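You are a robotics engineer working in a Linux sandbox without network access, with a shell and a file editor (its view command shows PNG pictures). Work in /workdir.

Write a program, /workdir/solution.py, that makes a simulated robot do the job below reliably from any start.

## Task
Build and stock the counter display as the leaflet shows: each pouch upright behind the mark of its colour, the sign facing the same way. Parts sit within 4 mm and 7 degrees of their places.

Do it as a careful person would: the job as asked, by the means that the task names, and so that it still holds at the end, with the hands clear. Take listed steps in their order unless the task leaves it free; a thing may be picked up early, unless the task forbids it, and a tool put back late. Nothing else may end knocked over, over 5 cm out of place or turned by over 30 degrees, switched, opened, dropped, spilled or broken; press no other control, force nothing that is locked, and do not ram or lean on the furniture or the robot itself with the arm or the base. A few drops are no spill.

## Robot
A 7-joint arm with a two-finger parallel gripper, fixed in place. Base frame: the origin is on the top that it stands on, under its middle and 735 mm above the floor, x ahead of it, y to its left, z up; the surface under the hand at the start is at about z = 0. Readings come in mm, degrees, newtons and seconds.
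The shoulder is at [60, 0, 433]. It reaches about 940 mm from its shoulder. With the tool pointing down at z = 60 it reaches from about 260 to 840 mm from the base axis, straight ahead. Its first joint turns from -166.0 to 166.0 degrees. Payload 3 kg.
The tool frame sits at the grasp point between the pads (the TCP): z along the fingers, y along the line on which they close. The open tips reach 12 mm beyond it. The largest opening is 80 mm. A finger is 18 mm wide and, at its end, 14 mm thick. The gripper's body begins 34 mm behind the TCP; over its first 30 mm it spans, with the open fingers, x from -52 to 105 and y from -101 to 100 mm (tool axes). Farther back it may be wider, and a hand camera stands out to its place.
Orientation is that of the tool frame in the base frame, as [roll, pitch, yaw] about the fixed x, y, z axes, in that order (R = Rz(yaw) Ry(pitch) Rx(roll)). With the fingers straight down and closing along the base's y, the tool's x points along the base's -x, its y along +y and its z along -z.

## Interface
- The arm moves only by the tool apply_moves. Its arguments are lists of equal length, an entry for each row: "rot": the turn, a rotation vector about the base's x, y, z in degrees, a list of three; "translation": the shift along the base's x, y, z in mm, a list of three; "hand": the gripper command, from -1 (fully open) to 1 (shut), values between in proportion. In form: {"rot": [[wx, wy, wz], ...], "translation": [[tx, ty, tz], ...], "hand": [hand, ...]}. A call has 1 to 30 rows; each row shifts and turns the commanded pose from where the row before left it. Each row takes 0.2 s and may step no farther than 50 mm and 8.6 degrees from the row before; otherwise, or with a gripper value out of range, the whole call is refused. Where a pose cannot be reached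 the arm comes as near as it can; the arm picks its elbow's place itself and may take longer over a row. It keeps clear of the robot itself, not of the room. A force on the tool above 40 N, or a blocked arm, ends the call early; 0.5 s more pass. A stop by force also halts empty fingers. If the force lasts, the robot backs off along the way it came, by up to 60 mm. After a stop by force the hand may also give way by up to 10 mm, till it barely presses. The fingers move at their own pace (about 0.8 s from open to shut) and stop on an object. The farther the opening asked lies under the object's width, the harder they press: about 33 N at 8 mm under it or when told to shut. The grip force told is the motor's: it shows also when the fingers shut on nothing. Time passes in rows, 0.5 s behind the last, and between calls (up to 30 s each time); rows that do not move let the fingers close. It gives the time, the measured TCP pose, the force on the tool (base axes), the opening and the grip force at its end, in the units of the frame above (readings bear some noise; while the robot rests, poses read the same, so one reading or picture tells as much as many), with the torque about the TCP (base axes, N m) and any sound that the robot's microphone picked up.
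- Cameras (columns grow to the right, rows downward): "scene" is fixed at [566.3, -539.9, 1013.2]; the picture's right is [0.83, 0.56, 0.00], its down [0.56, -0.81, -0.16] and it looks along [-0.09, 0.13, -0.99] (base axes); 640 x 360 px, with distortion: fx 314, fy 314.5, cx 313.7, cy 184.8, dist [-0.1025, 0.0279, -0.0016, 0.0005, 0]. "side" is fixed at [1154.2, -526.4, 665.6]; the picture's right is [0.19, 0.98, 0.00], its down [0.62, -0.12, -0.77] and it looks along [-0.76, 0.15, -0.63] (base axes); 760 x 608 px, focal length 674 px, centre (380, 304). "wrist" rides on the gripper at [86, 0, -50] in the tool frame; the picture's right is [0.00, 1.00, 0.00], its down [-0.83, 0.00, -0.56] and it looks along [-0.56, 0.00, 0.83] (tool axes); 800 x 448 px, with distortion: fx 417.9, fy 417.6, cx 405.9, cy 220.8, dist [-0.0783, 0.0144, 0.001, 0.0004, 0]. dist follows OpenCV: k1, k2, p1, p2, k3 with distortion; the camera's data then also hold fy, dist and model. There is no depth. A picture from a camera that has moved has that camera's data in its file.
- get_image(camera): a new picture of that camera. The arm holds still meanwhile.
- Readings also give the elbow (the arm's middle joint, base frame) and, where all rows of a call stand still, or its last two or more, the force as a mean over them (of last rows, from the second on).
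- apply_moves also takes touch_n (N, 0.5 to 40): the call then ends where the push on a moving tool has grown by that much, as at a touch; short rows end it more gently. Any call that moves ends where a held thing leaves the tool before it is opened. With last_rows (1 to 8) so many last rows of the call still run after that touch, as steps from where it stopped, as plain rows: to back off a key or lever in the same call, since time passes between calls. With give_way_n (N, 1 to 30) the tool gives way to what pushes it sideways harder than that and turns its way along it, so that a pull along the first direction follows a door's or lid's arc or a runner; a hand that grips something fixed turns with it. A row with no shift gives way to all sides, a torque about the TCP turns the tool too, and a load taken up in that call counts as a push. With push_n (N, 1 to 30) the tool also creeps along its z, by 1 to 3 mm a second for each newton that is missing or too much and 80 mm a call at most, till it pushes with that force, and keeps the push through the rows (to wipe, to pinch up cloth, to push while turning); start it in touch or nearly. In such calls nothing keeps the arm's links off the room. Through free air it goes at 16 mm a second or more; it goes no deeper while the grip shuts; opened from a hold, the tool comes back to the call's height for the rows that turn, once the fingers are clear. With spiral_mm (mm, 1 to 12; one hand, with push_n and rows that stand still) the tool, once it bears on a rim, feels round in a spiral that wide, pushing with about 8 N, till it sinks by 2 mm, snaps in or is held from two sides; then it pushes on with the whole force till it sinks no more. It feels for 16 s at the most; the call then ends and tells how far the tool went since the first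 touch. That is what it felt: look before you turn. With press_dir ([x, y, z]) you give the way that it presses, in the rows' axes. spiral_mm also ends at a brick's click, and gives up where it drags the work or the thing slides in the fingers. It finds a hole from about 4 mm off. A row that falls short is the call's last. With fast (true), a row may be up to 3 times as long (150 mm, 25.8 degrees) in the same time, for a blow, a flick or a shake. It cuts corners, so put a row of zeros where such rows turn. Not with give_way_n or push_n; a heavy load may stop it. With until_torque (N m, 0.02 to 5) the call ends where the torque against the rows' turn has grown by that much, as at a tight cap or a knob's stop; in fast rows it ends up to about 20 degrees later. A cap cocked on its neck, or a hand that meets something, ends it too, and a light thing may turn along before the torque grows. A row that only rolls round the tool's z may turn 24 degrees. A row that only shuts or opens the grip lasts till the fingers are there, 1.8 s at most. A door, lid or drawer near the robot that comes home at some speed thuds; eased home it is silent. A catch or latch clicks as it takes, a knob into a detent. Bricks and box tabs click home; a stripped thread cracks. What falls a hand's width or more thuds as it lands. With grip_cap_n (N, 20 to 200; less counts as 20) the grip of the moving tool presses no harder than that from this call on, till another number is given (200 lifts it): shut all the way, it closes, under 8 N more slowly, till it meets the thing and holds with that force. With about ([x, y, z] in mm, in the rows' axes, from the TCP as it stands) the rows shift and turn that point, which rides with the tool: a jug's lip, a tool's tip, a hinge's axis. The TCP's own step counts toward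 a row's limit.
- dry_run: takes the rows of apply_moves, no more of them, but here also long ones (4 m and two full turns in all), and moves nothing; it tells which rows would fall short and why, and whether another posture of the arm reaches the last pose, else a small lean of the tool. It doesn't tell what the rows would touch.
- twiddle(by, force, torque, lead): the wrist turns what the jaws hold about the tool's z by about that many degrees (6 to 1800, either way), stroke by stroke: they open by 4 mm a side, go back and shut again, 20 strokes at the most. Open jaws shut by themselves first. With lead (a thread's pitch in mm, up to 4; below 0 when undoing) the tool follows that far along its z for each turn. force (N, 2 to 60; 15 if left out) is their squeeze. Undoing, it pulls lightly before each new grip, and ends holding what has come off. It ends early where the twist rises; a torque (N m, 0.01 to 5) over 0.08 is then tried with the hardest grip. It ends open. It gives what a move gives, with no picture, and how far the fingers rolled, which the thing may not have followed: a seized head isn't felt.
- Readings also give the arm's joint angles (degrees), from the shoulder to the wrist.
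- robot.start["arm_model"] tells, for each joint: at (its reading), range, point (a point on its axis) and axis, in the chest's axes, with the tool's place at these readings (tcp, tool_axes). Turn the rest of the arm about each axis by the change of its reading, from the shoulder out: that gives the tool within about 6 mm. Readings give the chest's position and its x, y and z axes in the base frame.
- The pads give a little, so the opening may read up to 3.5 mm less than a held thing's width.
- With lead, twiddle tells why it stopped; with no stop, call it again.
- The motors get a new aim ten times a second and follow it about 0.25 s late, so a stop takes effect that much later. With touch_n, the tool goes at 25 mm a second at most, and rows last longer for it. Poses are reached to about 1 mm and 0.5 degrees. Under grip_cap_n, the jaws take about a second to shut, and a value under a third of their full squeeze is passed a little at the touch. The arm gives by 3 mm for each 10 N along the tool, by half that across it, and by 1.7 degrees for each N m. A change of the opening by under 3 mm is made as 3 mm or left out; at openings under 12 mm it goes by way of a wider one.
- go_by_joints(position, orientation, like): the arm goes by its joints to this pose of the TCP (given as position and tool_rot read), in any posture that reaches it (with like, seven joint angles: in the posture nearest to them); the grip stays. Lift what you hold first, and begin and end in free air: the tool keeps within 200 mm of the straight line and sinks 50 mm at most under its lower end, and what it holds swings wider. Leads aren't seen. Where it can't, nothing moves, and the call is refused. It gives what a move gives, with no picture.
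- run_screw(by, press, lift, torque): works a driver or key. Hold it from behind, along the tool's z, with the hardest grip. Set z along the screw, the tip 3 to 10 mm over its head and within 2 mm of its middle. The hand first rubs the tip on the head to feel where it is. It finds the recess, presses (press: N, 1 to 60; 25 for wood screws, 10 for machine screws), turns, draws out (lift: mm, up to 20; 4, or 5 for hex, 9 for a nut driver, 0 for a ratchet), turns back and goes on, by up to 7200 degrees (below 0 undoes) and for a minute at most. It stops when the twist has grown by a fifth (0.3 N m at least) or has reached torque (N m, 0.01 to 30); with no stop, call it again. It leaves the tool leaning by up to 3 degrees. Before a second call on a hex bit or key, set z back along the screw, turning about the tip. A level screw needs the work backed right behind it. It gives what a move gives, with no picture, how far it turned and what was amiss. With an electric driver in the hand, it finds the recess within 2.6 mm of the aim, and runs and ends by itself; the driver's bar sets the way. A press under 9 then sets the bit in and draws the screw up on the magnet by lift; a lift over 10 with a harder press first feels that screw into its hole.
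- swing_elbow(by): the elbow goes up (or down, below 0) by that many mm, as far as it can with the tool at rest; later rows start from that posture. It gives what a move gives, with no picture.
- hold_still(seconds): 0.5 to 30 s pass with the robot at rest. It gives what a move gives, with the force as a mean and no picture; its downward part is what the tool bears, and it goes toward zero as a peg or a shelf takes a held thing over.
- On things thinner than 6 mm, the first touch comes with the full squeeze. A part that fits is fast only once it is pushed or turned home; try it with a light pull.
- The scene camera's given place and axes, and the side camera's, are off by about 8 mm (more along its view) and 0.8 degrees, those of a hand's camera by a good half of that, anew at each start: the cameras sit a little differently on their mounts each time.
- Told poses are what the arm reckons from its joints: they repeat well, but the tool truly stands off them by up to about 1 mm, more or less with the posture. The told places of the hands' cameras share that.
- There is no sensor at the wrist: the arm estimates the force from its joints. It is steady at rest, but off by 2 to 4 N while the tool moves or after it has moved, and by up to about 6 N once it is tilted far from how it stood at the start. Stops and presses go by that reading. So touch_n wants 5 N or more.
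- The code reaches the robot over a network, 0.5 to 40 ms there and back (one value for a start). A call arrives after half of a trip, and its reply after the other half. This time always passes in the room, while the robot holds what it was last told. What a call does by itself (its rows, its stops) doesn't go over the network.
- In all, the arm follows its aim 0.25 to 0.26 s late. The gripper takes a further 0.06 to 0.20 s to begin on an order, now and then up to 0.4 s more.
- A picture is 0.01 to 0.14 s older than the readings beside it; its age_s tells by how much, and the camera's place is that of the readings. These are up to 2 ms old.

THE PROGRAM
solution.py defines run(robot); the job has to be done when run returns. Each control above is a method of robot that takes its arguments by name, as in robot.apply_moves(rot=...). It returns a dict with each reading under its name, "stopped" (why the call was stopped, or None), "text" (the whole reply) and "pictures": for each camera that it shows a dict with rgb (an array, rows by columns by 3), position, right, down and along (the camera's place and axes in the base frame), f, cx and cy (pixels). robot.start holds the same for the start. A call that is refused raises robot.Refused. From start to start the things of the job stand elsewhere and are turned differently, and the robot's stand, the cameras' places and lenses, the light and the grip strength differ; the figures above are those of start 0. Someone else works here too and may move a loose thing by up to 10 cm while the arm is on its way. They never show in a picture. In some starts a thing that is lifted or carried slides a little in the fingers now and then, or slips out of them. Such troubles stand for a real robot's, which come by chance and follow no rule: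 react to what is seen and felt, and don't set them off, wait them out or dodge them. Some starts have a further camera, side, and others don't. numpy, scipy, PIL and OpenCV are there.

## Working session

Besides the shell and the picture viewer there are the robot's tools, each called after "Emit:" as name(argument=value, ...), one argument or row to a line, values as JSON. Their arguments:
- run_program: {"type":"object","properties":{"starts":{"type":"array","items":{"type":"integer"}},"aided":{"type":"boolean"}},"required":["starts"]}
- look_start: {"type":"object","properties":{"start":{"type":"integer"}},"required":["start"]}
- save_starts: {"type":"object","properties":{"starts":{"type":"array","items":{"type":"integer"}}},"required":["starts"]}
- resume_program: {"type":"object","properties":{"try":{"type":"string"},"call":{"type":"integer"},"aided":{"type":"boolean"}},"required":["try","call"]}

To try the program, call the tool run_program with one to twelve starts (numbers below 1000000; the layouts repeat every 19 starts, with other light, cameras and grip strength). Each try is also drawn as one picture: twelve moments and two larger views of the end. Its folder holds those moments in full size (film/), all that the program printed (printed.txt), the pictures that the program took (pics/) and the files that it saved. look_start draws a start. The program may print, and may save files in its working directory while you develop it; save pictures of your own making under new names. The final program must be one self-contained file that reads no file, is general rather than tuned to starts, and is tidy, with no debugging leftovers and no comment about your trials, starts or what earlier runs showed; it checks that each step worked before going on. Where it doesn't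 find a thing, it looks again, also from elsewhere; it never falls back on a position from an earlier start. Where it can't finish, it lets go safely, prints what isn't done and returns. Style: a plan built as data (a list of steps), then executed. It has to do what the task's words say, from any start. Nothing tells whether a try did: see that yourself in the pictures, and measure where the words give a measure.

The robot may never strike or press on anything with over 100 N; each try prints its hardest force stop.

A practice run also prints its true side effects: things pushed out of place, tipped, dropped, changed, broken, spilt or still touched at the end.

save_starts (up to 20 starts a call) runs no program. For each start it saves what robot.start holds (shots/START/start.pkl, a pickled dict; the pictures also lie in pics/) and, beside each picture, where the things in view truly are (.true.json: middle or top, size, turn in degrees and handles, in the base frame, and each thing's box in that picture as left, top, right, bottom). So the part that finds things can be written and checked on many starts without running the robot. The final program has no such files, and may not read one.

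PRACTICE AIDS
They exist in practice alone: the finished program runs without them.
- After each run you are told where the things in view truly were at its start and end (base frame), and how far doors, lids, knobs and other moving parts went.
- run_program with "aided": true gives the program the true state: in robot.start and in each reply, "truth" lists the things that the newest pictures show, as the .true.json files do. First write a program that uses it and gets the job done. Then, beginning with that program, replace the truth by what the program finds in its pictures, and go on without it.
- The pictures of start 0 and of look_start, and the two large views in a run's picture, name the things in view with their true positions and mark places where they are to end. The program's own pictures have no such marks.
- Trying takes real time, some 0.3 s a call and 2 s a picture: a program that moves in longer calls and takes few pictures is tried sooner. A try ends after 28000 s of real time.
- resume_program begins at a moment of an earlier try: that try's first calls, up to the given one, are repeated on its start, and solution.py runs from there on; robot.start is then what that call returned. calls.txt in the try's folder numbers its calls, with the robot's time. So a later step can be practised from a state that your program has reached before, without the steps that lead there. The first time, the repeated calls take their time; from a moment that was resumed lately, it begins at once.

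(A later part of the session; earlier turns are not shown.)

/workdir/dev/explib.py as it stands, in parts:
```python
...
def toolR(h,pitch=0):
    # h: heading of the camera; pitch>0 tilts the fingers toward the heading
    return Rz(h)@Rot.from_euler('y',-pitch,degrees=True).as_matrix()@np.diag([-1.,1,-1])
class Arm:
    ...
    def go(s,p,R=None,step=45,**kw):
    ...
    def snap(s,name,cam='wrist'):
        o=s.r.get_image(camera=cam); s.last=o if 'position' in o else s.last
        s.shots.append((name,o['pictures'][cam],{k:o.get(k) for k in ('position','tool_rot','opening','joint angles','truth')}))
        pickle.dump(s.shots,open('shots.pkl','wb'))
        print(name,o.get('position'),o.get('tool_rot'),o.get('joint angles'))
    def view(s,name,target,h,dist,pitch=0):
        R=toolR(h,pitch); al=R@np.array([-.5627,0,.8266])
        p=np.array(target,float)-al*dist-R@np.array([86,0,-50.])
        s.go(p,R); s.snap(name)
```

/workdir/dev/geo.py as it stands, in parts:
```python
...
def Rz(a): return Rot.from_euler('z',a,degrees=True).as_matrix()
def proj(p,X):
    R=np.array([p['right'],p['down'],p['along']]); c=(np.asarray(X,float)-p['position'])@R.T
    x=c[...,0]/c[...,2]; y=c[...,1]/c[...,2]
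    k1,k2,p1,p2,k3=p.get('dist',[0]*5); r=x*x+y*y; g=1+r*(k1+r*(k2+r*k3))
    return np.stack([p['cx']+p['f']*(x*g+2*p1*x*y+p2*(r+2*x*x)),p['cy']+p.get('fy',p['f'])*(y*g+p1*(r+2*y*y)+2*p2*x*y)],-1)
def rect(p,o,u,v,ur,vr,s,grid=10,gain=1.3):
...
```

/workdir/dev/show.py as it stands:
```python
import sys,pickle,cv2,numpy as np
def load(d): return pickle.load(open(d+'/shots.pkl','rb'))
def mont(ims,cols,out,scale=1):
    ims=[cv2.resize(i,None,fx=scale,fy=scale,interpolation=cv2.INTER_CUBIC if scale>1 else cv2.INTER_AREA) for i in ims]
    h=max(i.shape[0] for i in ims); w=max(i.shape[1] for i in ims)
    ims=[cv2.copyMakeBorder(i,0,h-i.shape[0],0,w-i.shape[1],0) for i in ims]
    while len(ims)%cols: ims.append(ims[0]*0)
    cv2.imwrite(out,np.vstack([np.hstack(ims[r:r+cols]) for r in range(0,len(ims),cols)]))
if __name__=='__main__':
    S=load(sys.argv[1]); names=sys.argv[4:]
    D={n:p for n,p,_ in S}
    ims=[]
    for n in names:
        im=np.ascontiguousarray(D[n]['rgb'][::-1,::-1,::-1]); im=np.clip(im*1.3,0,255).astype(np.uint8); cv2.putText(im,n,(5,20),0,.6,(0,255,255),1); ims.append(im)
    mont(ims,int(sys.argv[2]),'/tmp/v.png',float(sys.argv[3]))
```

View /tmp/v.png

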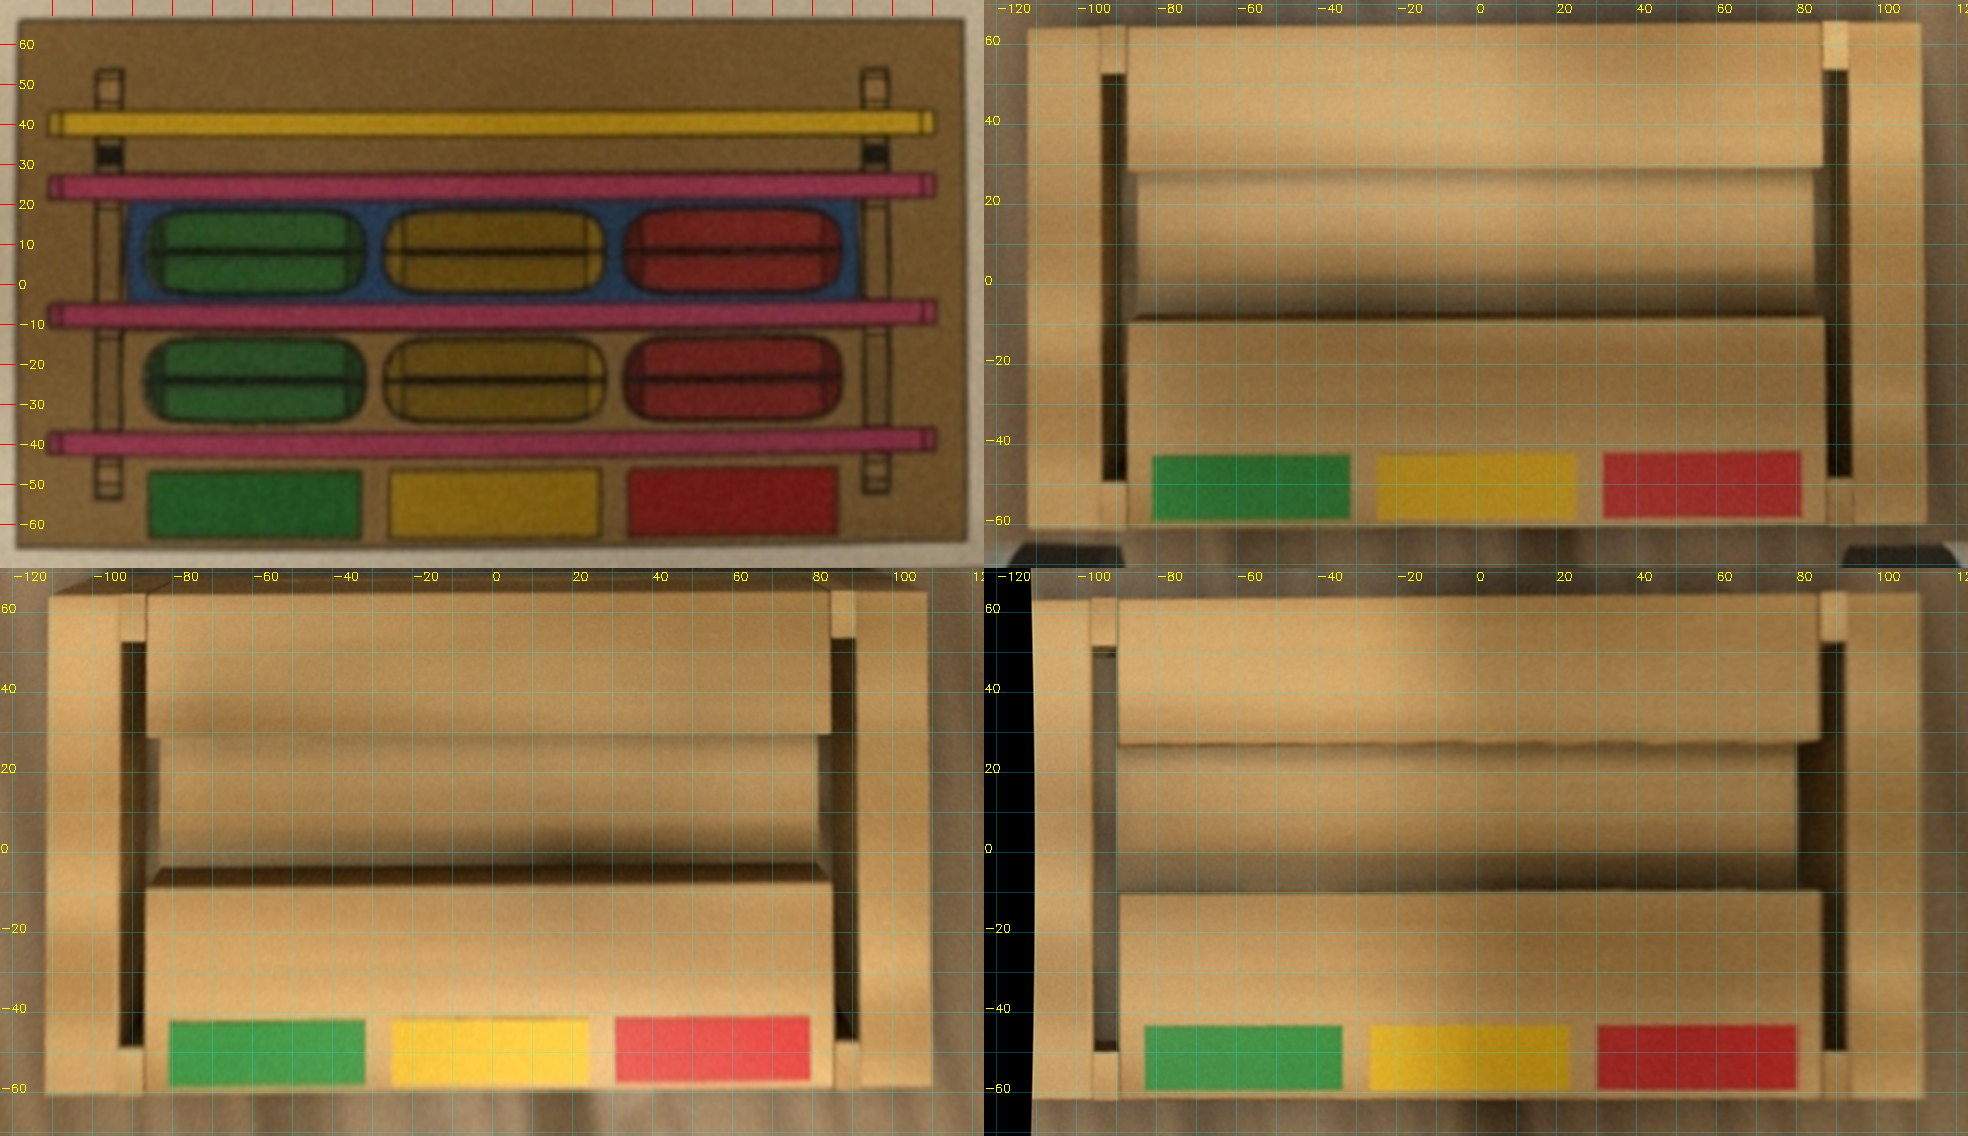

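```bash
cd /workdir; sed -i "s/o=s.r.get_image(camera=cam); s.last=o if 'position' in o else s.last/o=s.r.get_image(camera=cam); pic=o['pictures']; o=dict(s.last); o['pictures']=pic/" dev/explib.py
cat dev/explib.py > solution.py; cat >> solution.py <<'E'
def run(robot):
    a=Arm(robot)
    a.go([300,-450,330])
    b=[494,-321,20]
    a.view('base0',b,8,300,-15)
    a.view('base1',b,8,200,0)
    a.view('base2',b,-82,300,-10)
    a.view('base3',b,-82,200,0)
    a.view('base4',b,-140,260,0)
    a.view('base5',b,-40,260,-20)
    a.view('base6',b,60,260,-10)
    a.view('base7',b,110,260,0)
    a.view('base8',b,110,330,-10)
    a.go([520,-380,250],toolR(0,0))
    # pouches and step
    a.view('p0',[700,-360,50],0,300,0)
    a.view('p1',[650,-444,50],0,170,10)
    a.view('p2',[650,-384,60],20,170,20)
    a.go(a.p+[0,0,60])
    a.view('p3',[690,-384,60],90,200,0)
    a.view('p4',[660,-384,60],80,170,15)
    a.go(a.p+[0,0,60])
    a.view('p5',[660,-310,60],-70,180,15)
    a.view('p6',[690,-384,60],-70,220,0)
    a.go([400,-380,280],toolR(-100,0))
    a.go([330,-380,280],toolR(-170,0))
    a.view('s0',[236,-252,100],-180,260,15)
    a.view('s1',[236,-262,110],-180,190,30)
    a.view('s2',[236,-262,60],-180,190,30)
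    a.go(a.p+[0,0,150])
    a.view('s3',[197,-400,30],-180,280,0)
    a.go([250,-450,300],toolR(-100,0))
    a.view('t0',[197,-400,30],-90,330,-10)
    a.go([200,-500,280],toolR(0,0))
    a.go([200,-500,280],toolR(90,0))
    a.view('r0',[197,-466,24],90,230,15)
    a.view('r1',[270,-466,24],90,150,20)
    a.go(a.p+[0,0,100])
    a.view('r2',[197,-346,50],90,230,10)
E
```

```text
(no output)
```

Emit:
run_program(
  starts=[14],
  aided=true,
)

```text
start 14: the program ran to its end; ended at 70 s after 59 calls; force stops 0; side effects: none; picture: runs/004_start14/film.png
truly, at the start (base frame, mm): display base middle [494.0, -321.0, 12.0], turned 98.0 degrees; display side middle [146.0, -253.0, 90.0], turned 0.0 degrees; display side middle [236.0, -252.0, 90.0], turned 0.0 degrees; blue step block middle [734.0, -444.0, 37.0], turned 2.0 degrees; pink rail middle [197.0, -466.0, 24.0], turned 0.0 degrees; pink rail middle [197.0, -426.0, 24.0], turned 0.0 degrees; pink rail middle [197.0, -386.0, 24.0], turned 0.0 degrees; yellow sign board middle [197.0, -346.0, 40.0], turned 0.0 degrees; chilli pouch middle [652.0, -384.0, 52.0], turned 2.0 degrees; lime pouch middle [732.0, -381.0, 52.0], turned 2.0 degrees; cheese pouch middle [812.0, -379.0, 52.0], turned 2.0 degrees; cheese pouch middle [649.0, -304.0, 52.0], turned 2.0 degrees; chilli pouch middle [729.0, -301.0, 52.0], turned 2.0 degrees; lime pouch middle [809.0, -299.0, 52.0], turned 2.0 degrees; display parts tray middle [197.0, -341.0, 13.0], turned 0.0 degrees
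truly, at the end (base frame, mm): display base middle [494.0, -321.0, 12.0], turned 98.0 degrees; display side middle [146.0, -253.0, 90.0], turned 0.0 degrees; display side middle [236.0, -252.0, 90.0], turned 0.0 degrees; blue step block middle [734.0, -444.0, 37.0], turned 2.0 degrees; pink rail middle [197.0, -466.0, 24.0], turned 0.0 degrees; pink rail middle [197.0, -426.0, 24.0], turned 0.0 degrees; pink rail middle [197.0, -386.0, 24.0], turned 0.0 degrees; yellow sign board middle [197.0, -346.0, 40.0], turned 0.0 degrees; chilli pouch middle [652.0, -384.0, 52.0], turned 2.0 degrees; lime pouch middle [732.0, -381.0, 52.0], turned 2.0 degrees; cheese pouch middle [812.0, -379.0, 52.0], turned 2.0 degrees; cheese pouch middle [649.0, -304.0, 52.0], turned 2.0 degrees; chilli pouch middle [729.0, -301.0, 52.0], turned 2.0 degrees; lime pouch middle [809.0, -299.0, 52.0], turned 2.0 degrees; display parts tray middle [197.0, -341.0, 13.0], turned 0.0 degrees
[467.6, -324.5, 135.5] [-180.0, -0.2, -171.8] [-57.4, 29.5, 16.2, 130.6, -21.5, 22.5, -31.3]
base2 [486.1, -274.6, 229.0] [-179.9, -10.0, 97.9] [-45.9, 15.3, 11.4, 131.1, 6.6, 41.0, 42.1]
base3 [490.0, -294.4, 135.7] [179.8, -0.2, 98.0] [-40.5, 28.1, 5.2, 131.4, -6.0, 20.6, 51.8]
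base4 [539.5, -281.9, 184.7] [-179.8, -0.1, 39.8] [-23.1, 25.0, -7.0, 125.6, 6.2, 29.9, 105.4]
base5 [492.7, -321.3, 195.7] [-180.0, -20.1, 140.1] [-46.6, 29.2, 10.2, 112.8, -4.5, 58.6, 6.1]
base6 [477.0, -348.2, 192.5] [180.0, -10.3, -119.9] [-59.2, 23.8, 19.7, 127.7, -34.8, 32.5, -71.3]
base7 [512.4, -378.7, 184.6] [179.9, -0.1, -69.9] [-73.1, 34.5, 33.1, 116.9, -30.9, 37.2, -129.4]
base8 [512.1, -377.9, 256.8] [-180.0, -10.1, -70.1] [-73.5, 22.1, 33.9, 123.8, -32.4, 32.5, -125.6]
p0 [615.8, -360.2, 247.5] [179.9, -0.3, -179.9] [-50.6, 34.0, 19.9, 100.4, -14.8, 48.4, -24.0]
p1 [623.0, -444.4, 137.3] [179.8, 9.8, 179.9] [-55.2, 51.9, 18.4, 90.2, -13.8, 33.1, -33.2]
p2 [609.7, -398.7, 141.5] [179.9, 19.9, -159.9] [-69.4, 51.0, 32.8, 102.8, -15.5, 24.5, -55.3]
p3 [688.9, -411.4, 175.7] [179.8, 0.2, -89.9] [-55.4, 61.3, 33.8, 69.9, -34.7, 58.9, -107.9]
p4 [653.2, -416.7, 145.4] [-179.8, 15.3, -99.6] [-63.9, 66.0, 39.5, 70.2, -25.9, 61.7, -108.2]
p5 [644.8, -272.9, 151.8] [179.9, 15.0, 110.0] [-11.1, 38.9, -13.3, 112.0, -8.6, 20.0, 57.1]
p6 [675.7, -348.1, 191.9] [179.9, -0.1, 110.4] [-27.8, 44.8, -2.0, 87.9, 2.2, 47.3, 38.8]
STOP stopped in row 3: the arm was blocked (upper arm on something outside); the commanded pose is now the measured one
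s0 [332.5, -269.2, 248.7] [179.9, 12.9, -0.2] [55.2, 50.6, -90.4, 148.8, 51.6, 59.0, 101.4]
STOP stopped in row 2: the arm was blocked; the commanded pose is now the measured one
s1 [329.6, -268.5, 241.4] [179.9, 14.8, -0.1] [54.3, 51.4, -88.6, 148.4, 51.0, 59.0, 102.1]
s2 [307.6, -261.4, 142.7] [-179.9, 30.0, -0.2] [41.6, 59.9, -67.1, 142.6, 50.7, 56.9, 107.8]
STOP stopped in row 3: the arm was blocked (upper arm on something outside); the commanded pose is now the measured one
s3 [268.3, -400.7, 211.3] [-179.8, -0.1, 0.2] [17.1, 37.3, -73.7, 141.9, 58.6, 43.2, 77.0]
t0 [196.8, -340.4, 267.1] [179.7, -9.9, 90.2] [45.3, 22.6, -111.2, 153.7, 33.2, 49.9, -4.4]
r0 [196.2, -544.8, 148.2] [-179.8, 15.1, -89.9] [50.2, -58.2, -121.9, 108.3, -50.5, 63.8, -136.5]
r1 [268.9, -489.8, 94.5] [179.9, 19.8, -90.1] [58.1, -64.0, -124.8, 109.4, -51.8, 61.9, -128.4]
r2 [195.3, -413.7, 181.0] [-179.9, 9.8, -89.9] [31.7, -44.7, -110.4, 138.7, -55.4, 51.0, -125.2]
```

```bash
cd /workdir; python3 dev/show.py runs/004_start14 2 1 p0 p1 p2 p4 p5 s0 s2 t0 r0 r1
```

```text
(no output)
```

View /tmp/v.png

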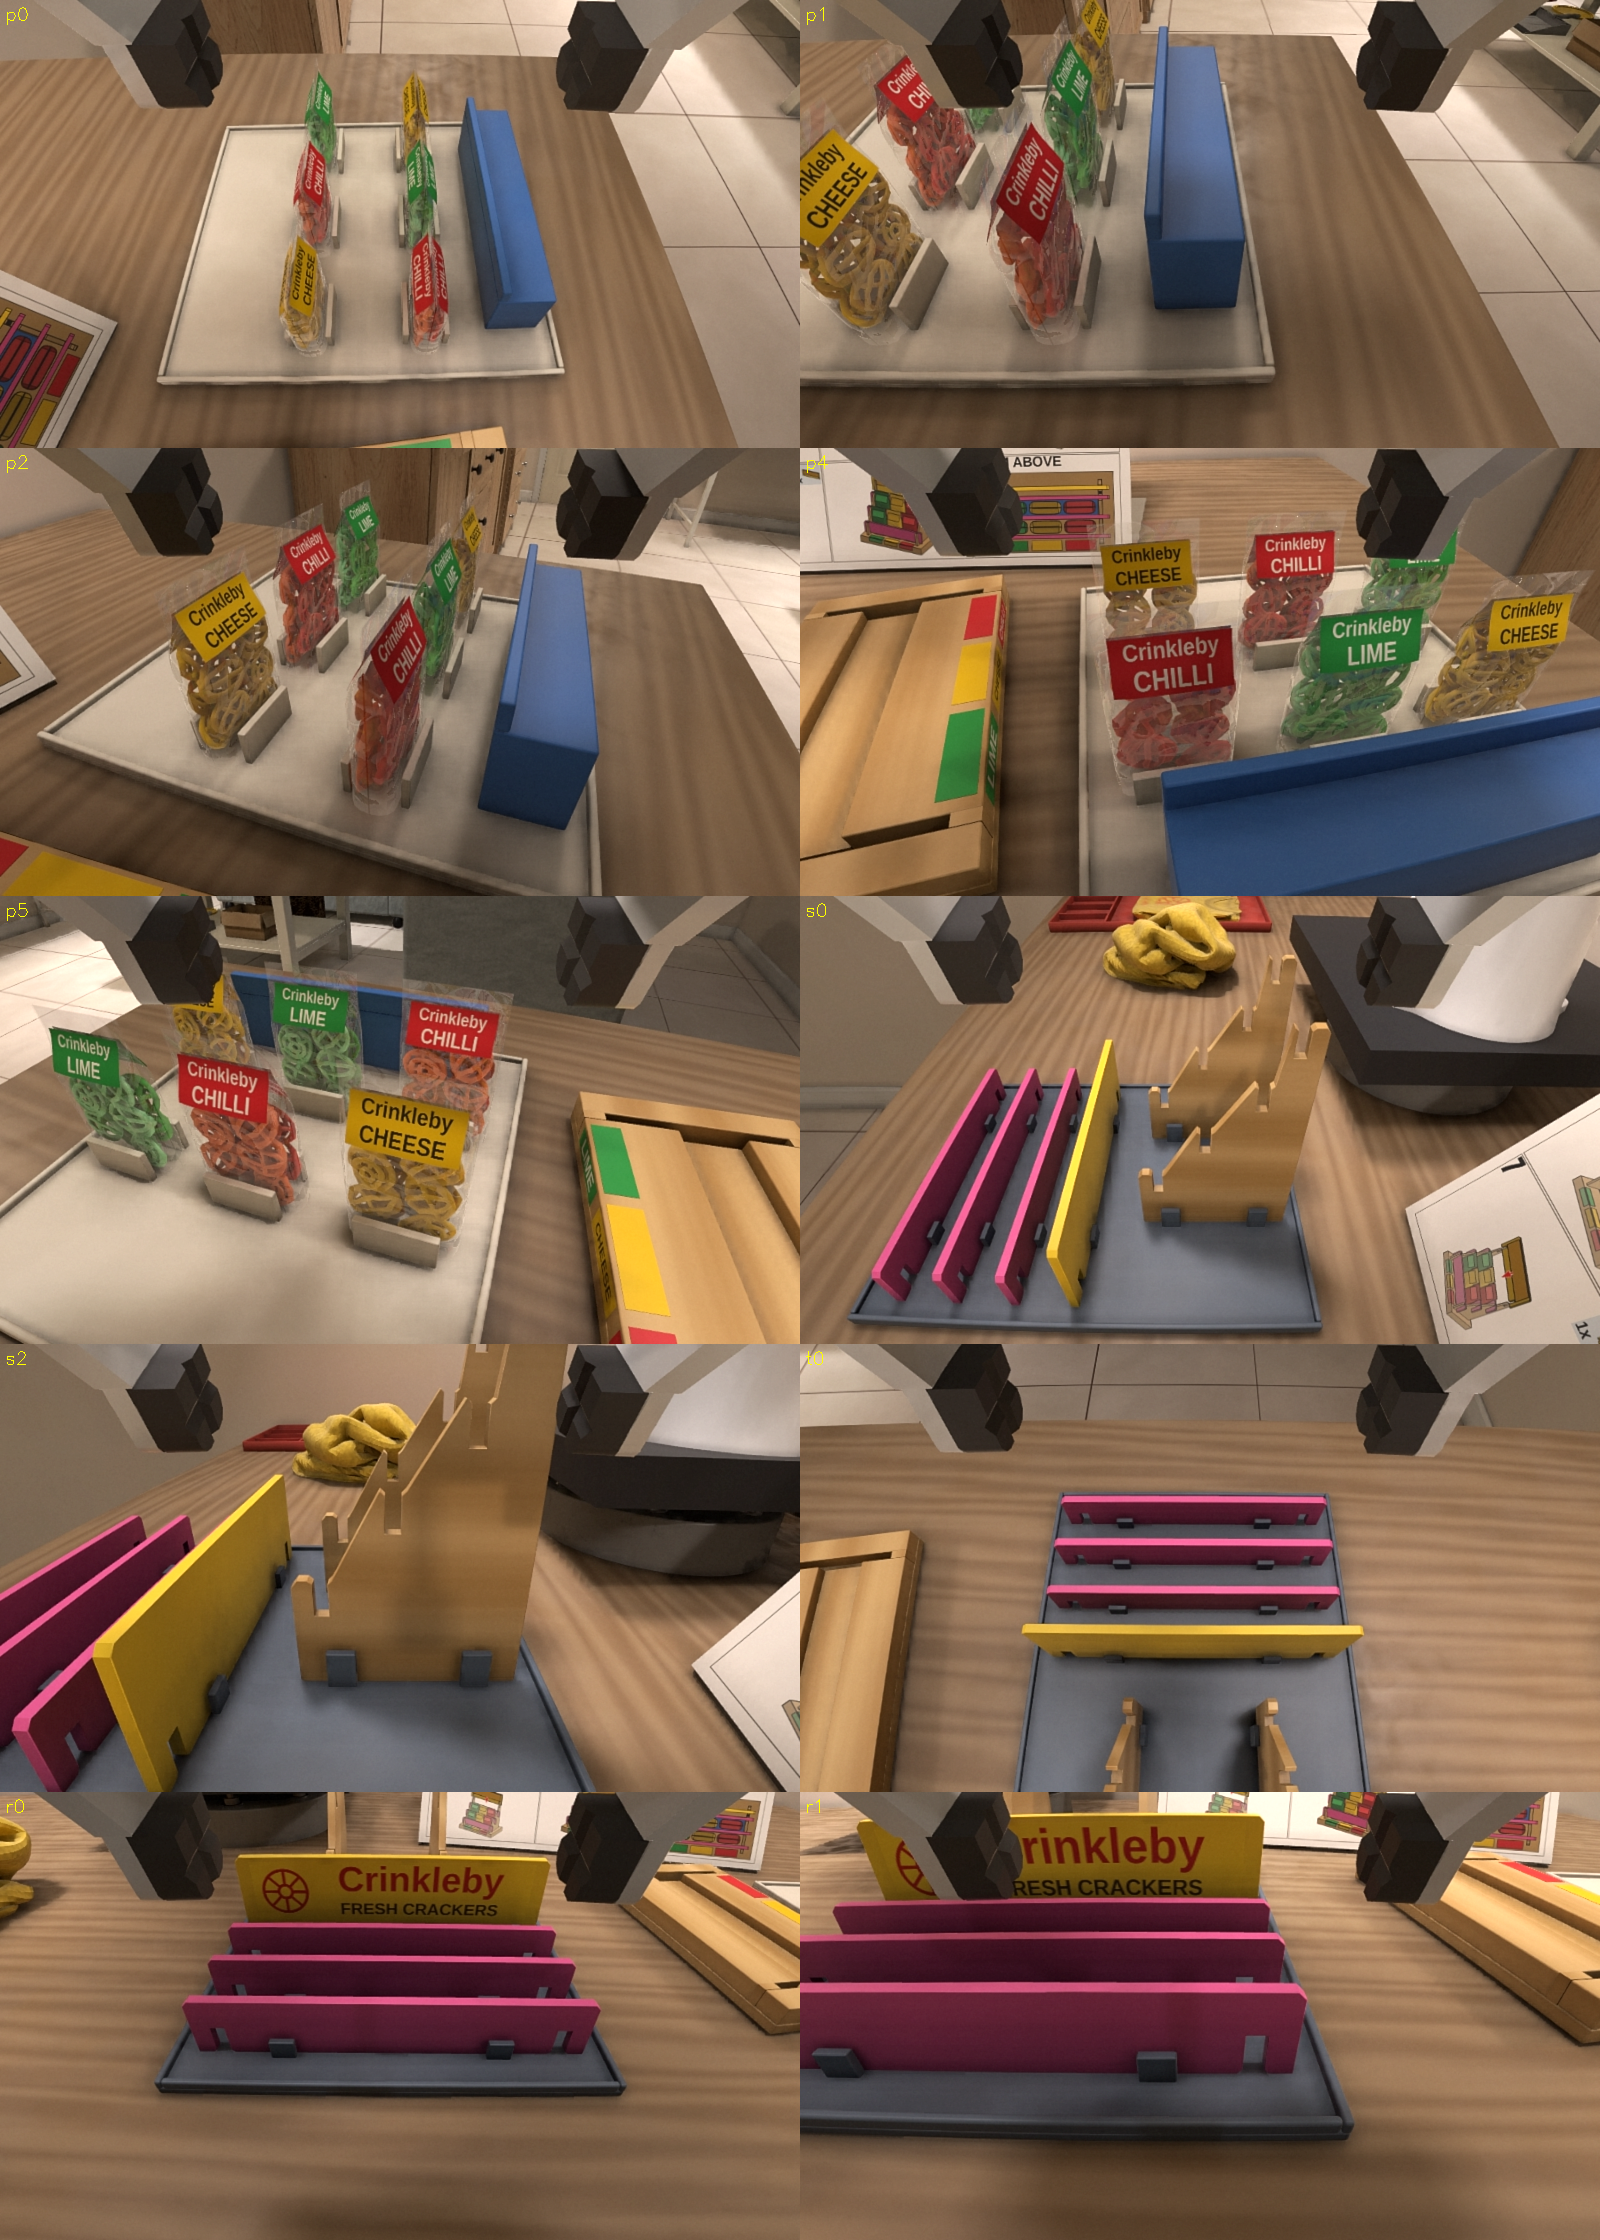

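```bash
cd /workdir; cat > dev/fit0.py <<'E'
import numpy as np, cv2
from scipy.spatial.transform import Rotation as Rot
from scipy.optimize import least_squares
from geo import *
def corr(p,m):
    R=np.array([p['right'],p['down'],p['along']]); q=dict(p)
    q['position']=np.array(p['position'])+R.T@m[:3]
    R2=Rot.from_rotvec(m[3:6],degrees=True).as_matrix().T@R
    q['right'],q['down'],q['along']=R2
    if len(m)>6: q['f']=p['f']*(1+m[6]/100); q['fy']=p['fy']*(1+m[6]/100)
    return q
def peaks(img,uv,n,r):
    s=np.arange(-r-1,r+1.01,.5); t=np.c_[-n[:,1],n[:,0]]
    acc=0
    for k in (-2,-1,0,1,2):
        g=(uv+k*t)[:,None]+s[None,:,None]*n[:,None]
        acc=acc+cv2.remap(img,g[...,0].astype(np.float32),g[...,1].astype(np.float32),cv2.INTER_CUBIC)
    d=np.linalg.norm(acc[:,2:]-acc[:,:-2],axis=2)/5; s=s[1:-1]
    ok=(d[:,1:-1]>=d[:,2:])&(d[:,1:-1]>d[:,:-2])
    sc=np.where(ok,np.sqrt(d[:,1:-1])*np.exp(-.5*(s[1:-1]/r*1.3)**2),0); i=sc.argmax(1)+1; a=np.arange(len(uv))
    l,c,rr=d[a,i-1],d[a,i],d[a,i+1]
    return s[i]+.5*.5*(l-rr)/np.minimum(l-2*c+rr,-1e-6),c*(sc.max(1)>0)
def loop(pts): return [(pts[i],pts[(i+1)%len(pts)]) for i in range(len(pts))]
E
cat > /tmp/a.py <<'E'
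import sys; sys.path.insert(0,'dev')
from fit0 import *; from show import *
run,x0=sys.argv[1],eval(sys.argv[2])
D={n:p for n,p,_ in load(run)}
V=[D[n] for n in D if n.startswith('base')]
def edges(g):
    E=loop([(-118,-66,24),(118,-66,24),(118,66,24),(-118,66,24)])
    xi,xo,yl,r0,r1,mw,my0,my1,ms,mz=g
    for s in(-1,1):
        E+=[((s*xo,-yl,24),(s*xo,yl,24)),((s*xi,-yl,24),(s*xi,r0,24)),((s*xi,r1,24),(s*xi,yl,24)),((s*xi,yl,24),(s*xo,yl,24)),((s*xi,-yl,24),(s*xo,-yl,24))]
    E+=[((-90,r0,24),(90,r0,24)),((-90,r1,24),(90,r1,24))]
    for c in(-ms,0,ms): E+=loop([(c-mw,my0,mz),(c+mw,my0,mz),(c+mw,my1,mz),(c-mw,my1,mz)])
    return np.array(E,float)
g0=np.array([91.5,98.5,53.5,-10,28.5,26,-63.5,-46,59,24.1])
E0=edges(g0); ei=[];ef=[]
for k,(a,b) in enumerate(E0):
    L=np.linalg.norm(b-a); n=max(1,int((L-4)/4)); ei+=[k]*n; ef+=list((2+(np.arange(n)+.5)/n*(L-4))/L)
ei=np.array(ei);ef=np.array(ef)[:,None]
def pts(x,df=0):
    E=edges(x[12:22]); P=E[ei,0]+(ef+df)*(E[ei,1]-E[ei,0]); return P@Rz(x[2]).T+[x[0],x[1],x[3]]
def cam(x,i):
    q=corr(V[i],x[5:12]); q['position']=q['position']+x[22+3*i:25+3*i]; return q
x=np.r_[x0,0,0,np.zeros(7),g0,np.zeros(3*len(V))]; xp=x.copy(); x[7]=float(sys.argv[3])
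sig=np.r_[9,9,5,1,1,5,5,9,1,1,1,float(sys.argv[4]),np.ones(10)*3,np.ones(3*len(V))*.3]
I=[cv2.GaussianBlur(v['rgb'].astype(np.float32),(0,0),.6) for v in V]
for it,r in enumerate([12,9,7,5,4,3,2,2]):
    O=[]
    for i in range(len(V)):
        c=cam(x,i); uv=proj(c,pts(x)); t=proj(c,pts(x,.01))-uv; t/=np.linalg.norm(t,axis=1)[:,None]; n=np.c_[-t[:,1],t[:,0]]
        d,w=peaks(I[i],uv,n,r); ok=(w>4)&(uv[:,0]>8)&(uv[:,0]<792)&(uv[:,1]>8)&(uv[:,1]<330)
        O.append((ok,n[ok],(uv+d[:,None]*n)[ok]))
    def res(x,raw=False):
        P=pts(x); R=[((proj(cam(x,i),P[ok])-u)*n).sum(1) for i,(ok,n,u) in enumerate(O)]
        if raw: return R
        R=np.concatenate(R); c=r/5
        return np.r_[np.sign(R)*c*np.sqrt(np.log1p((R/c)**2)),(x-xp)/(sig if it>3 else np.where((np.arange(len(x))>=11),.01,sig))*.7]
    x=least_squares(res,x,max_nfev=12).x
np.set_printoptions(precision=2,suppress=True,linewidth=150)
print(x[:4],'mount',x[5:12],'\ngeom',x[12:22],'\n',x[22:].reshape(-1,3).T)
R=res(x,True); print([round(float(np.median(abs(r))),2) for r in R])
for k in range(16): print(k,E0[k].tolist(),np.array([np.median(r[ei[o[0]]==k]) if (ei[o[0]]==k).any() else 0 for r,o in zip(R,O)]))
np.save(run+'/mount.npy',x[5:12])
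E
python3 /tmp/a.py runs/004_start14 "[494,-321,98]" 0 .01; python3 /tmp/a.py runs/004_start14 "[494,-321,98]" 0 2 | head -6;  python3 /tmp/a.py runs/003_start2 "[418,-267,77]" -6 .01 | head -6
```

```text
[ 493.55 -318.83   97.75   -0.24] mount [-1.17  5.12  3.92  0.04 -0.03 -0.43  0.  ] 
geom [ 91.73  98.74  53.64 -11.86  27.98  26.06 -63.68 -46.61  59.11  24.63] 
 [[ 0.01  0.16 -0.25 -0.11  0.11  0.46 -0.06 -0.17 -0.14]
 [-0.19 -0.14 -0.04 -0.01  0.12  0.31 -0.2   0.28 -0.13]
 [ 0.45 -0.16 -0.2  -0.07 -0.13  0.02 -0.17 -0.13  0.42]]
[0.11, 0.13, 0.17, 0.1, 0.11, 0.1, 0.15, 0.1, 0.09]
0 [[-118.0, -66.0, 24.0], [118.0, -66.0, 24.0]] [ 0.06 -0.02  0.18  0.11  0.06  0.03 -0.04  0.03  0.05]
1 [[118.0, -66.0, 24.0], [118.0, 66.0, 24.0]] [-0.13 -0.19 -0.32  0.    0.03 -0.09 -0.05  0.   -0.02]
2 [[118.0, 66.0, 24.0], [-118.0, 66.0, 24.0]] [ 0.21  0.12  0.09 -0.07 -0.11  0.06 -0.05 -0.08  0.  ]
3 [[-118.0, 66.0, 24.0], [-118.0, -66.0, 24.0]] [-0.01 -0.06  0.    0.   -0.05 -0.13  0.11 -0.04  0.12]
4 [[-98.5, -53.5, 24.0], [-98.5, 53.5, 24.0]] [-0.01 -0.03 -0.01  0.   -0.02  0.01  0.14  0.1   0.2 ]
5 [[-91.5, -53.5, 24.0], [-91.5, -10.0, 24.0]] [ 0.04  0.08  0.25  0.    0.11  0.   -0.15 -0.13 -0.08]
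6 [[-91.5, 28.5, 24.0], [-91.5, 53.5, 24.0]] [-0.03  0.1   0.17  0.    0.33  0.15 -0.03 -0.15 -0.04]
7 [[-91.5, 53.5, 24.0], [-98.5, 53.5, 24.0]] [ 0.53  0.78 -0.29  0.   -0.35 -0.09  0.58 -0.43 -0.09]
8 [[-91.5, -53.5, 24.0], [-98.5, -53.5, 24.0]] [ 0.3   0.41 -0.25  0.   -0.16  0.    0.52 -0.18  0.07]
9 [[98.5, -53.5, 24.0], [98.5, 53.5, 24.0]] [ 0.06  0.15  0.01  0.   -0.08  0.01  0.17  0.01  0.08]
10 [[91.5, -53.5, 24.0], [91.5, -10.0, 24.0]] [ 0.07 -0.1   0.28  0.    0.6   0.01 -0.03 -0.21 -0.08]
11 [[91.5, 28.5, 24.0], [91.5, 53.5, 24.0]] [ 0.04 -0.12  0.09  0.    0.04 -0.04 -0.   -0.34 -0.1 ]
12 [[91.5, 53.5, 24.0], [98.5, 53.5, 24.0]] [-0.11 -0.49 -0.14  0.    0.6  -0.28  0.18  0.    0.01]
13 [[91.5, -53.5, 24.0], [98.5, -53.5, 24.0]] [-0.32 -0.5  -0.13  0.    0.45 -0.39  0.   -0.15  0.3 ]
14 [[-90.0, -10.0, 24.0], [90.0, -10.0, 24.0]] [ 0.07  0.12 -0.24 -0.04 -0.36  0.21  0.1   0.02  0.04]
15 [[-90.0, 28.5, 24.0], [90.0, 28.5, 24.0]] [ 0.09  0.07  0.22  0.   -0.08 -0.05  0.06 -0.19 -0.02]
[ 493.54 -318.83   97.75   -0.41] mount [-1.17  4.97  3.62  0.02 -0.03 -0.43  0.18] 
geom [ 91.73  98.73  53.64 -11.87  27.98  26.06 -63.68 -46.61  59.11  24.64] 
 [[-0.02  0.2  -0.26 -0.12  0.11  0.47 -0.07 -0.18 -0.13]
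 [-0.19 -0.13 -0.02 -0.05  0.13  0.3  -0.18  0.3  -0.17]
 [ 0.51 -0.23 -0.17 -0.13 -0.15  0.03 -0.16 -0.14  0.49]]
[0.11, 0.12, 0.17, 0.1, 0.1, 0.1, 0.15, 0.1, 0.09]
[ 417.25 -267.69   76.71   -0.07] mount [ -0.05   4.07 -11.54   0.58  -0.12   0.56   0.  ] 
geom [ 91.78  98.58  53.52 -11.83  27.96  25.99 -63.5  -46.57  59.11  24.65] 
 [[ 0.11  0.06 -0.19  0.09 -0.06]
 [-0.18 -0.18  0.45 -0.3   0.22]
 [-0.48  0.02  0.41  0.31 -0.24]]
[0.21, 0.11, 0.14, 0.14, 0.13]
```

```bash
cd /workdir; cat > /tmp/b.py <<'E'
import sys; sys.path.insert(0,'dev')
from fit0 import *; from show import *
run='runs/004_start14'; m=np.load(run+'/mount.npy')
D={n:corr(p,m) for n,p,_ in load(run)}
Z=[0,0,1]
ims=[rect(D[n],[239,-251,6],[0,1,0],Z,(-62,62),(-8,176),5) for n in ['s0','s1','s2']]
mont(ims,3,'/tmp/v.png')
a=cv2.imread('/tmp/v.png')
Y=Rz(2)
ims=[rect(D['r1'],[197,-468,6],[1,0,0],Z,(40,120),(-6,74),5),rect(D['p1'],np.array([734,-442,6])-90.5*Y[:,0],Y[:,1],Z,(-30,30),(-6,74),5),
 rect(D['r2'],[197,-348,6],[1,0,0],Z,(40,120),(-6,74),5),rect(D['s2'],[197,-342,6],[1,0,0],Z,(40,120),(-6,74),5)]
b=np.hstack(ims); b=cv2.copyMakeBorder(b,0,0,0,a.shape[1]-b.shape[1],0)
cv2.imwrite('/tmp/v.png',np.vstack([a,b]))
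E
python3 /tmp/b.py
```

```text
(no output)
```

View /tmp/v.png

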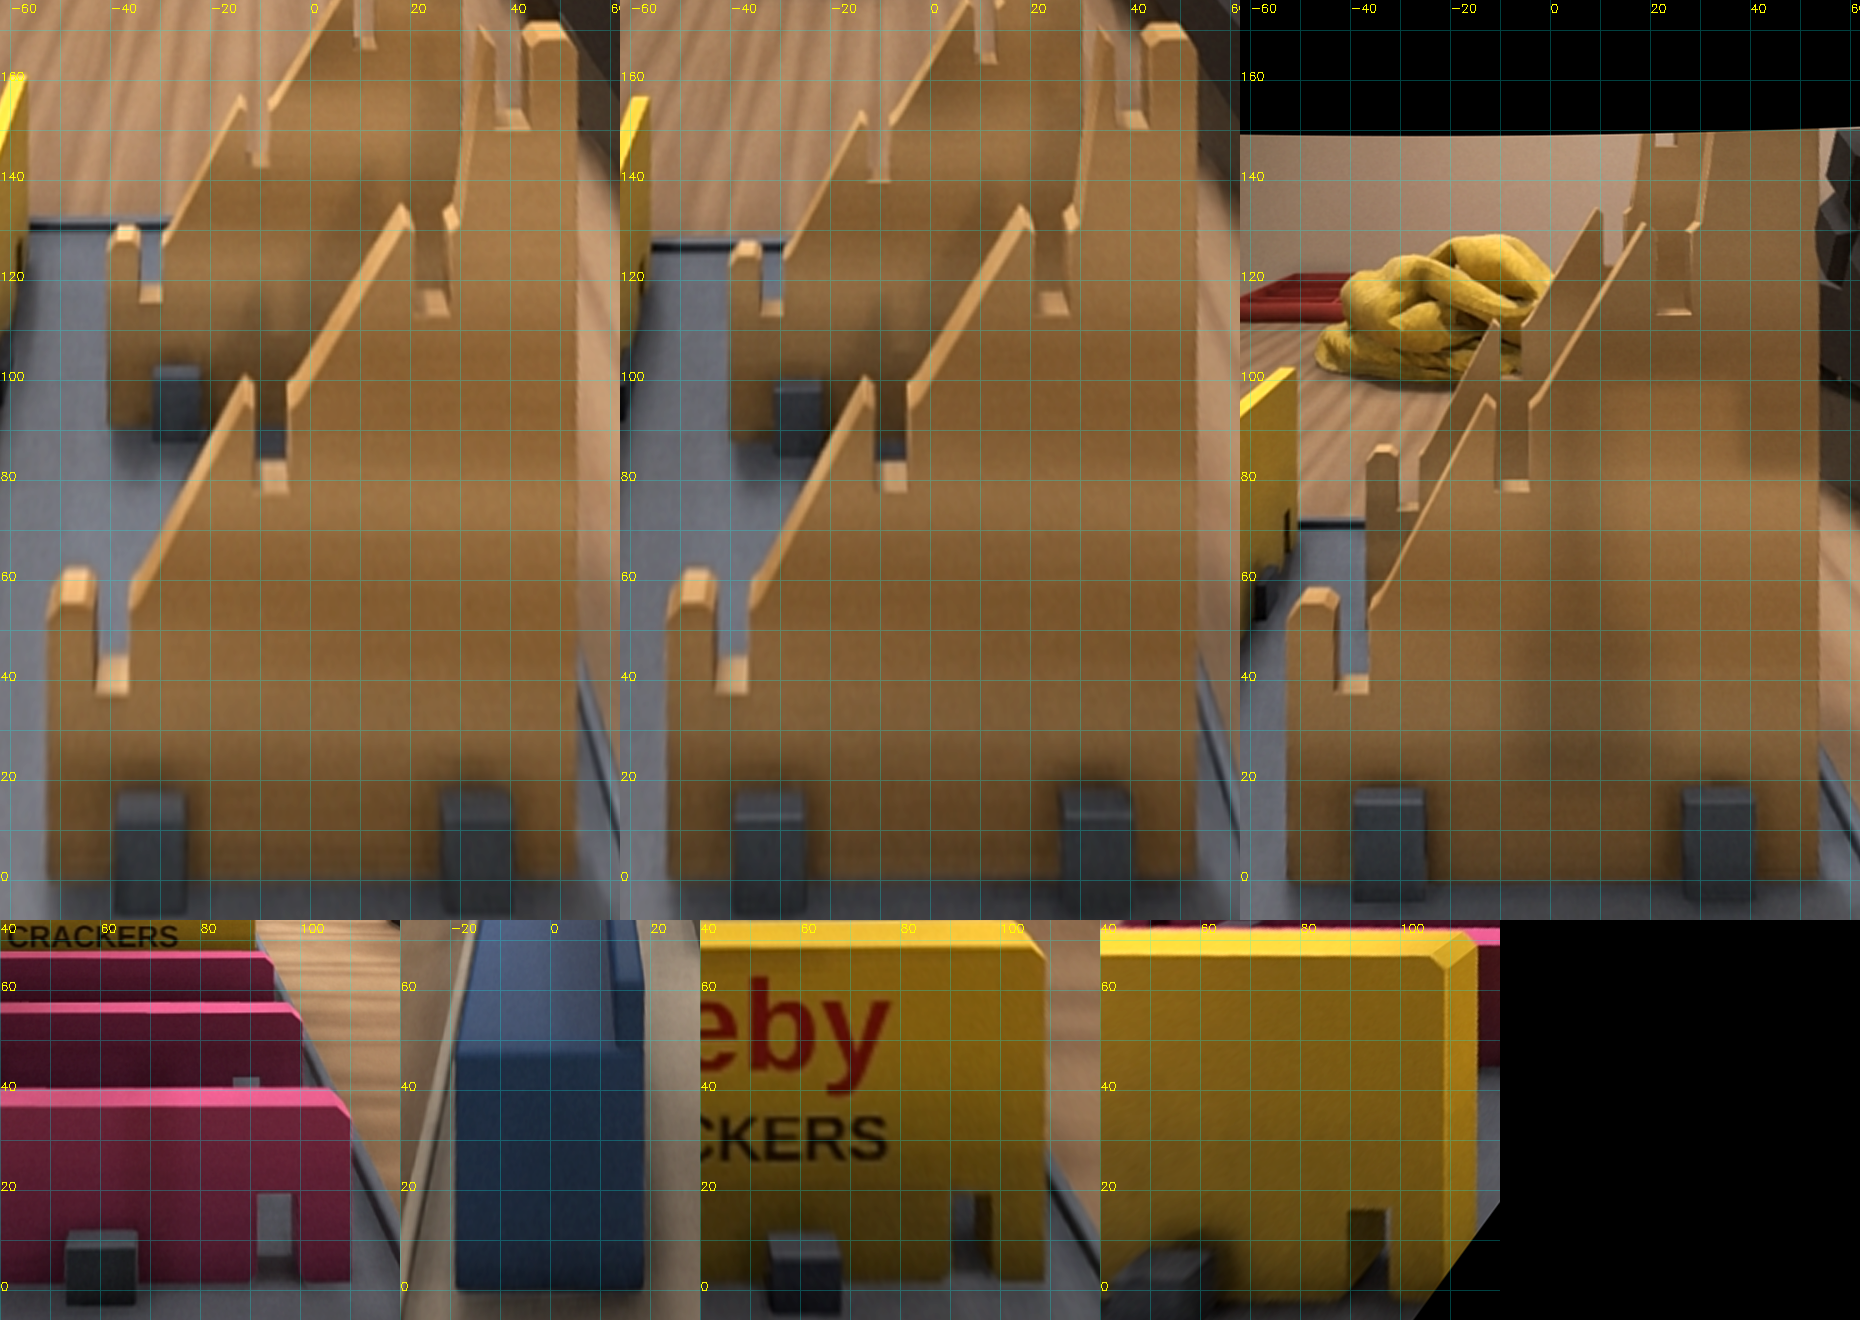

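```bash
cd /workdir; cat > /tmp/b.py <<'E'
import sys; sys.path.insert(0,'dev')
from fit0 import *; from show import *
run='runs/004_start14'; m=np.load(run+'/mount.npy')
D={n:corr(p,m) for n,p,_ in load(run)}
Z=[0,0,1]
Y=Rz(2); c=np.array([652,-382,6.]); c2=np.array([649,-302,6.])
ims=[rect(D['p4'],c,Y[:,0],Z,(-35,35),(-6,100),5),rect(D['p5'],c2,Y[:,0],Z,(-35,35),(-6,100),5),
rect(D['p1'],c-26*Y[:,0],Y[:,1],Z,(-35,35),(-6,100),5),rect(D['p2'],c-26*Y[:,0],Y[:,1],Z,(-35,35),(-6,100),5),rect(D['p0'],c-26*Y[:,0],Y[:,1],Z,(-35,35),(-6,100),5)]
Y=Rz(97.75); b=np.array([493.55,-318.83,0])
ims2=[rect(D['base1'],b-11.9*Y[:,1],Y[:,0],Z,(40,110),(-20,40),5),rect(D['base4'],b-11.9*Y[:,1],Y[:,0],Z,(40,110),(-20,40),5),rect(D['p5'],b+28*Y[:,1],Y[:,0],Z,(-110,-40),(-20,40),5),
rect(D['base3'],b+28*Y[:,1],Y[:,0],Z,(-110,-40),(-20,40),5),rect(D['p4'],b+28*Y[:,1],Y[:,0],Z,(-110,-40),(-20,40),5)]
cv2.imwrite('/tmp/v.png',np.vstack([np.hstack(ims),np.hstack(ims2)]))
# triangulate nothing; print camera places in pouch frame
for n in ['p4','p1','p2','p0']: print(n,np.round((D[n]['position']-c)@Rz(2)))
print('p5',np.round((D['p5']['position']-c2)@Rz(2)))
E
python3 /tmp/b.py
```

```text
p4 [ -17. -122.  167.]
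p1 [-119.  -58.  167.]
p2 [-130.  -44.  155.]
p0 [-115.   26.  292.]
p5 [-32. 116. 173.]
```

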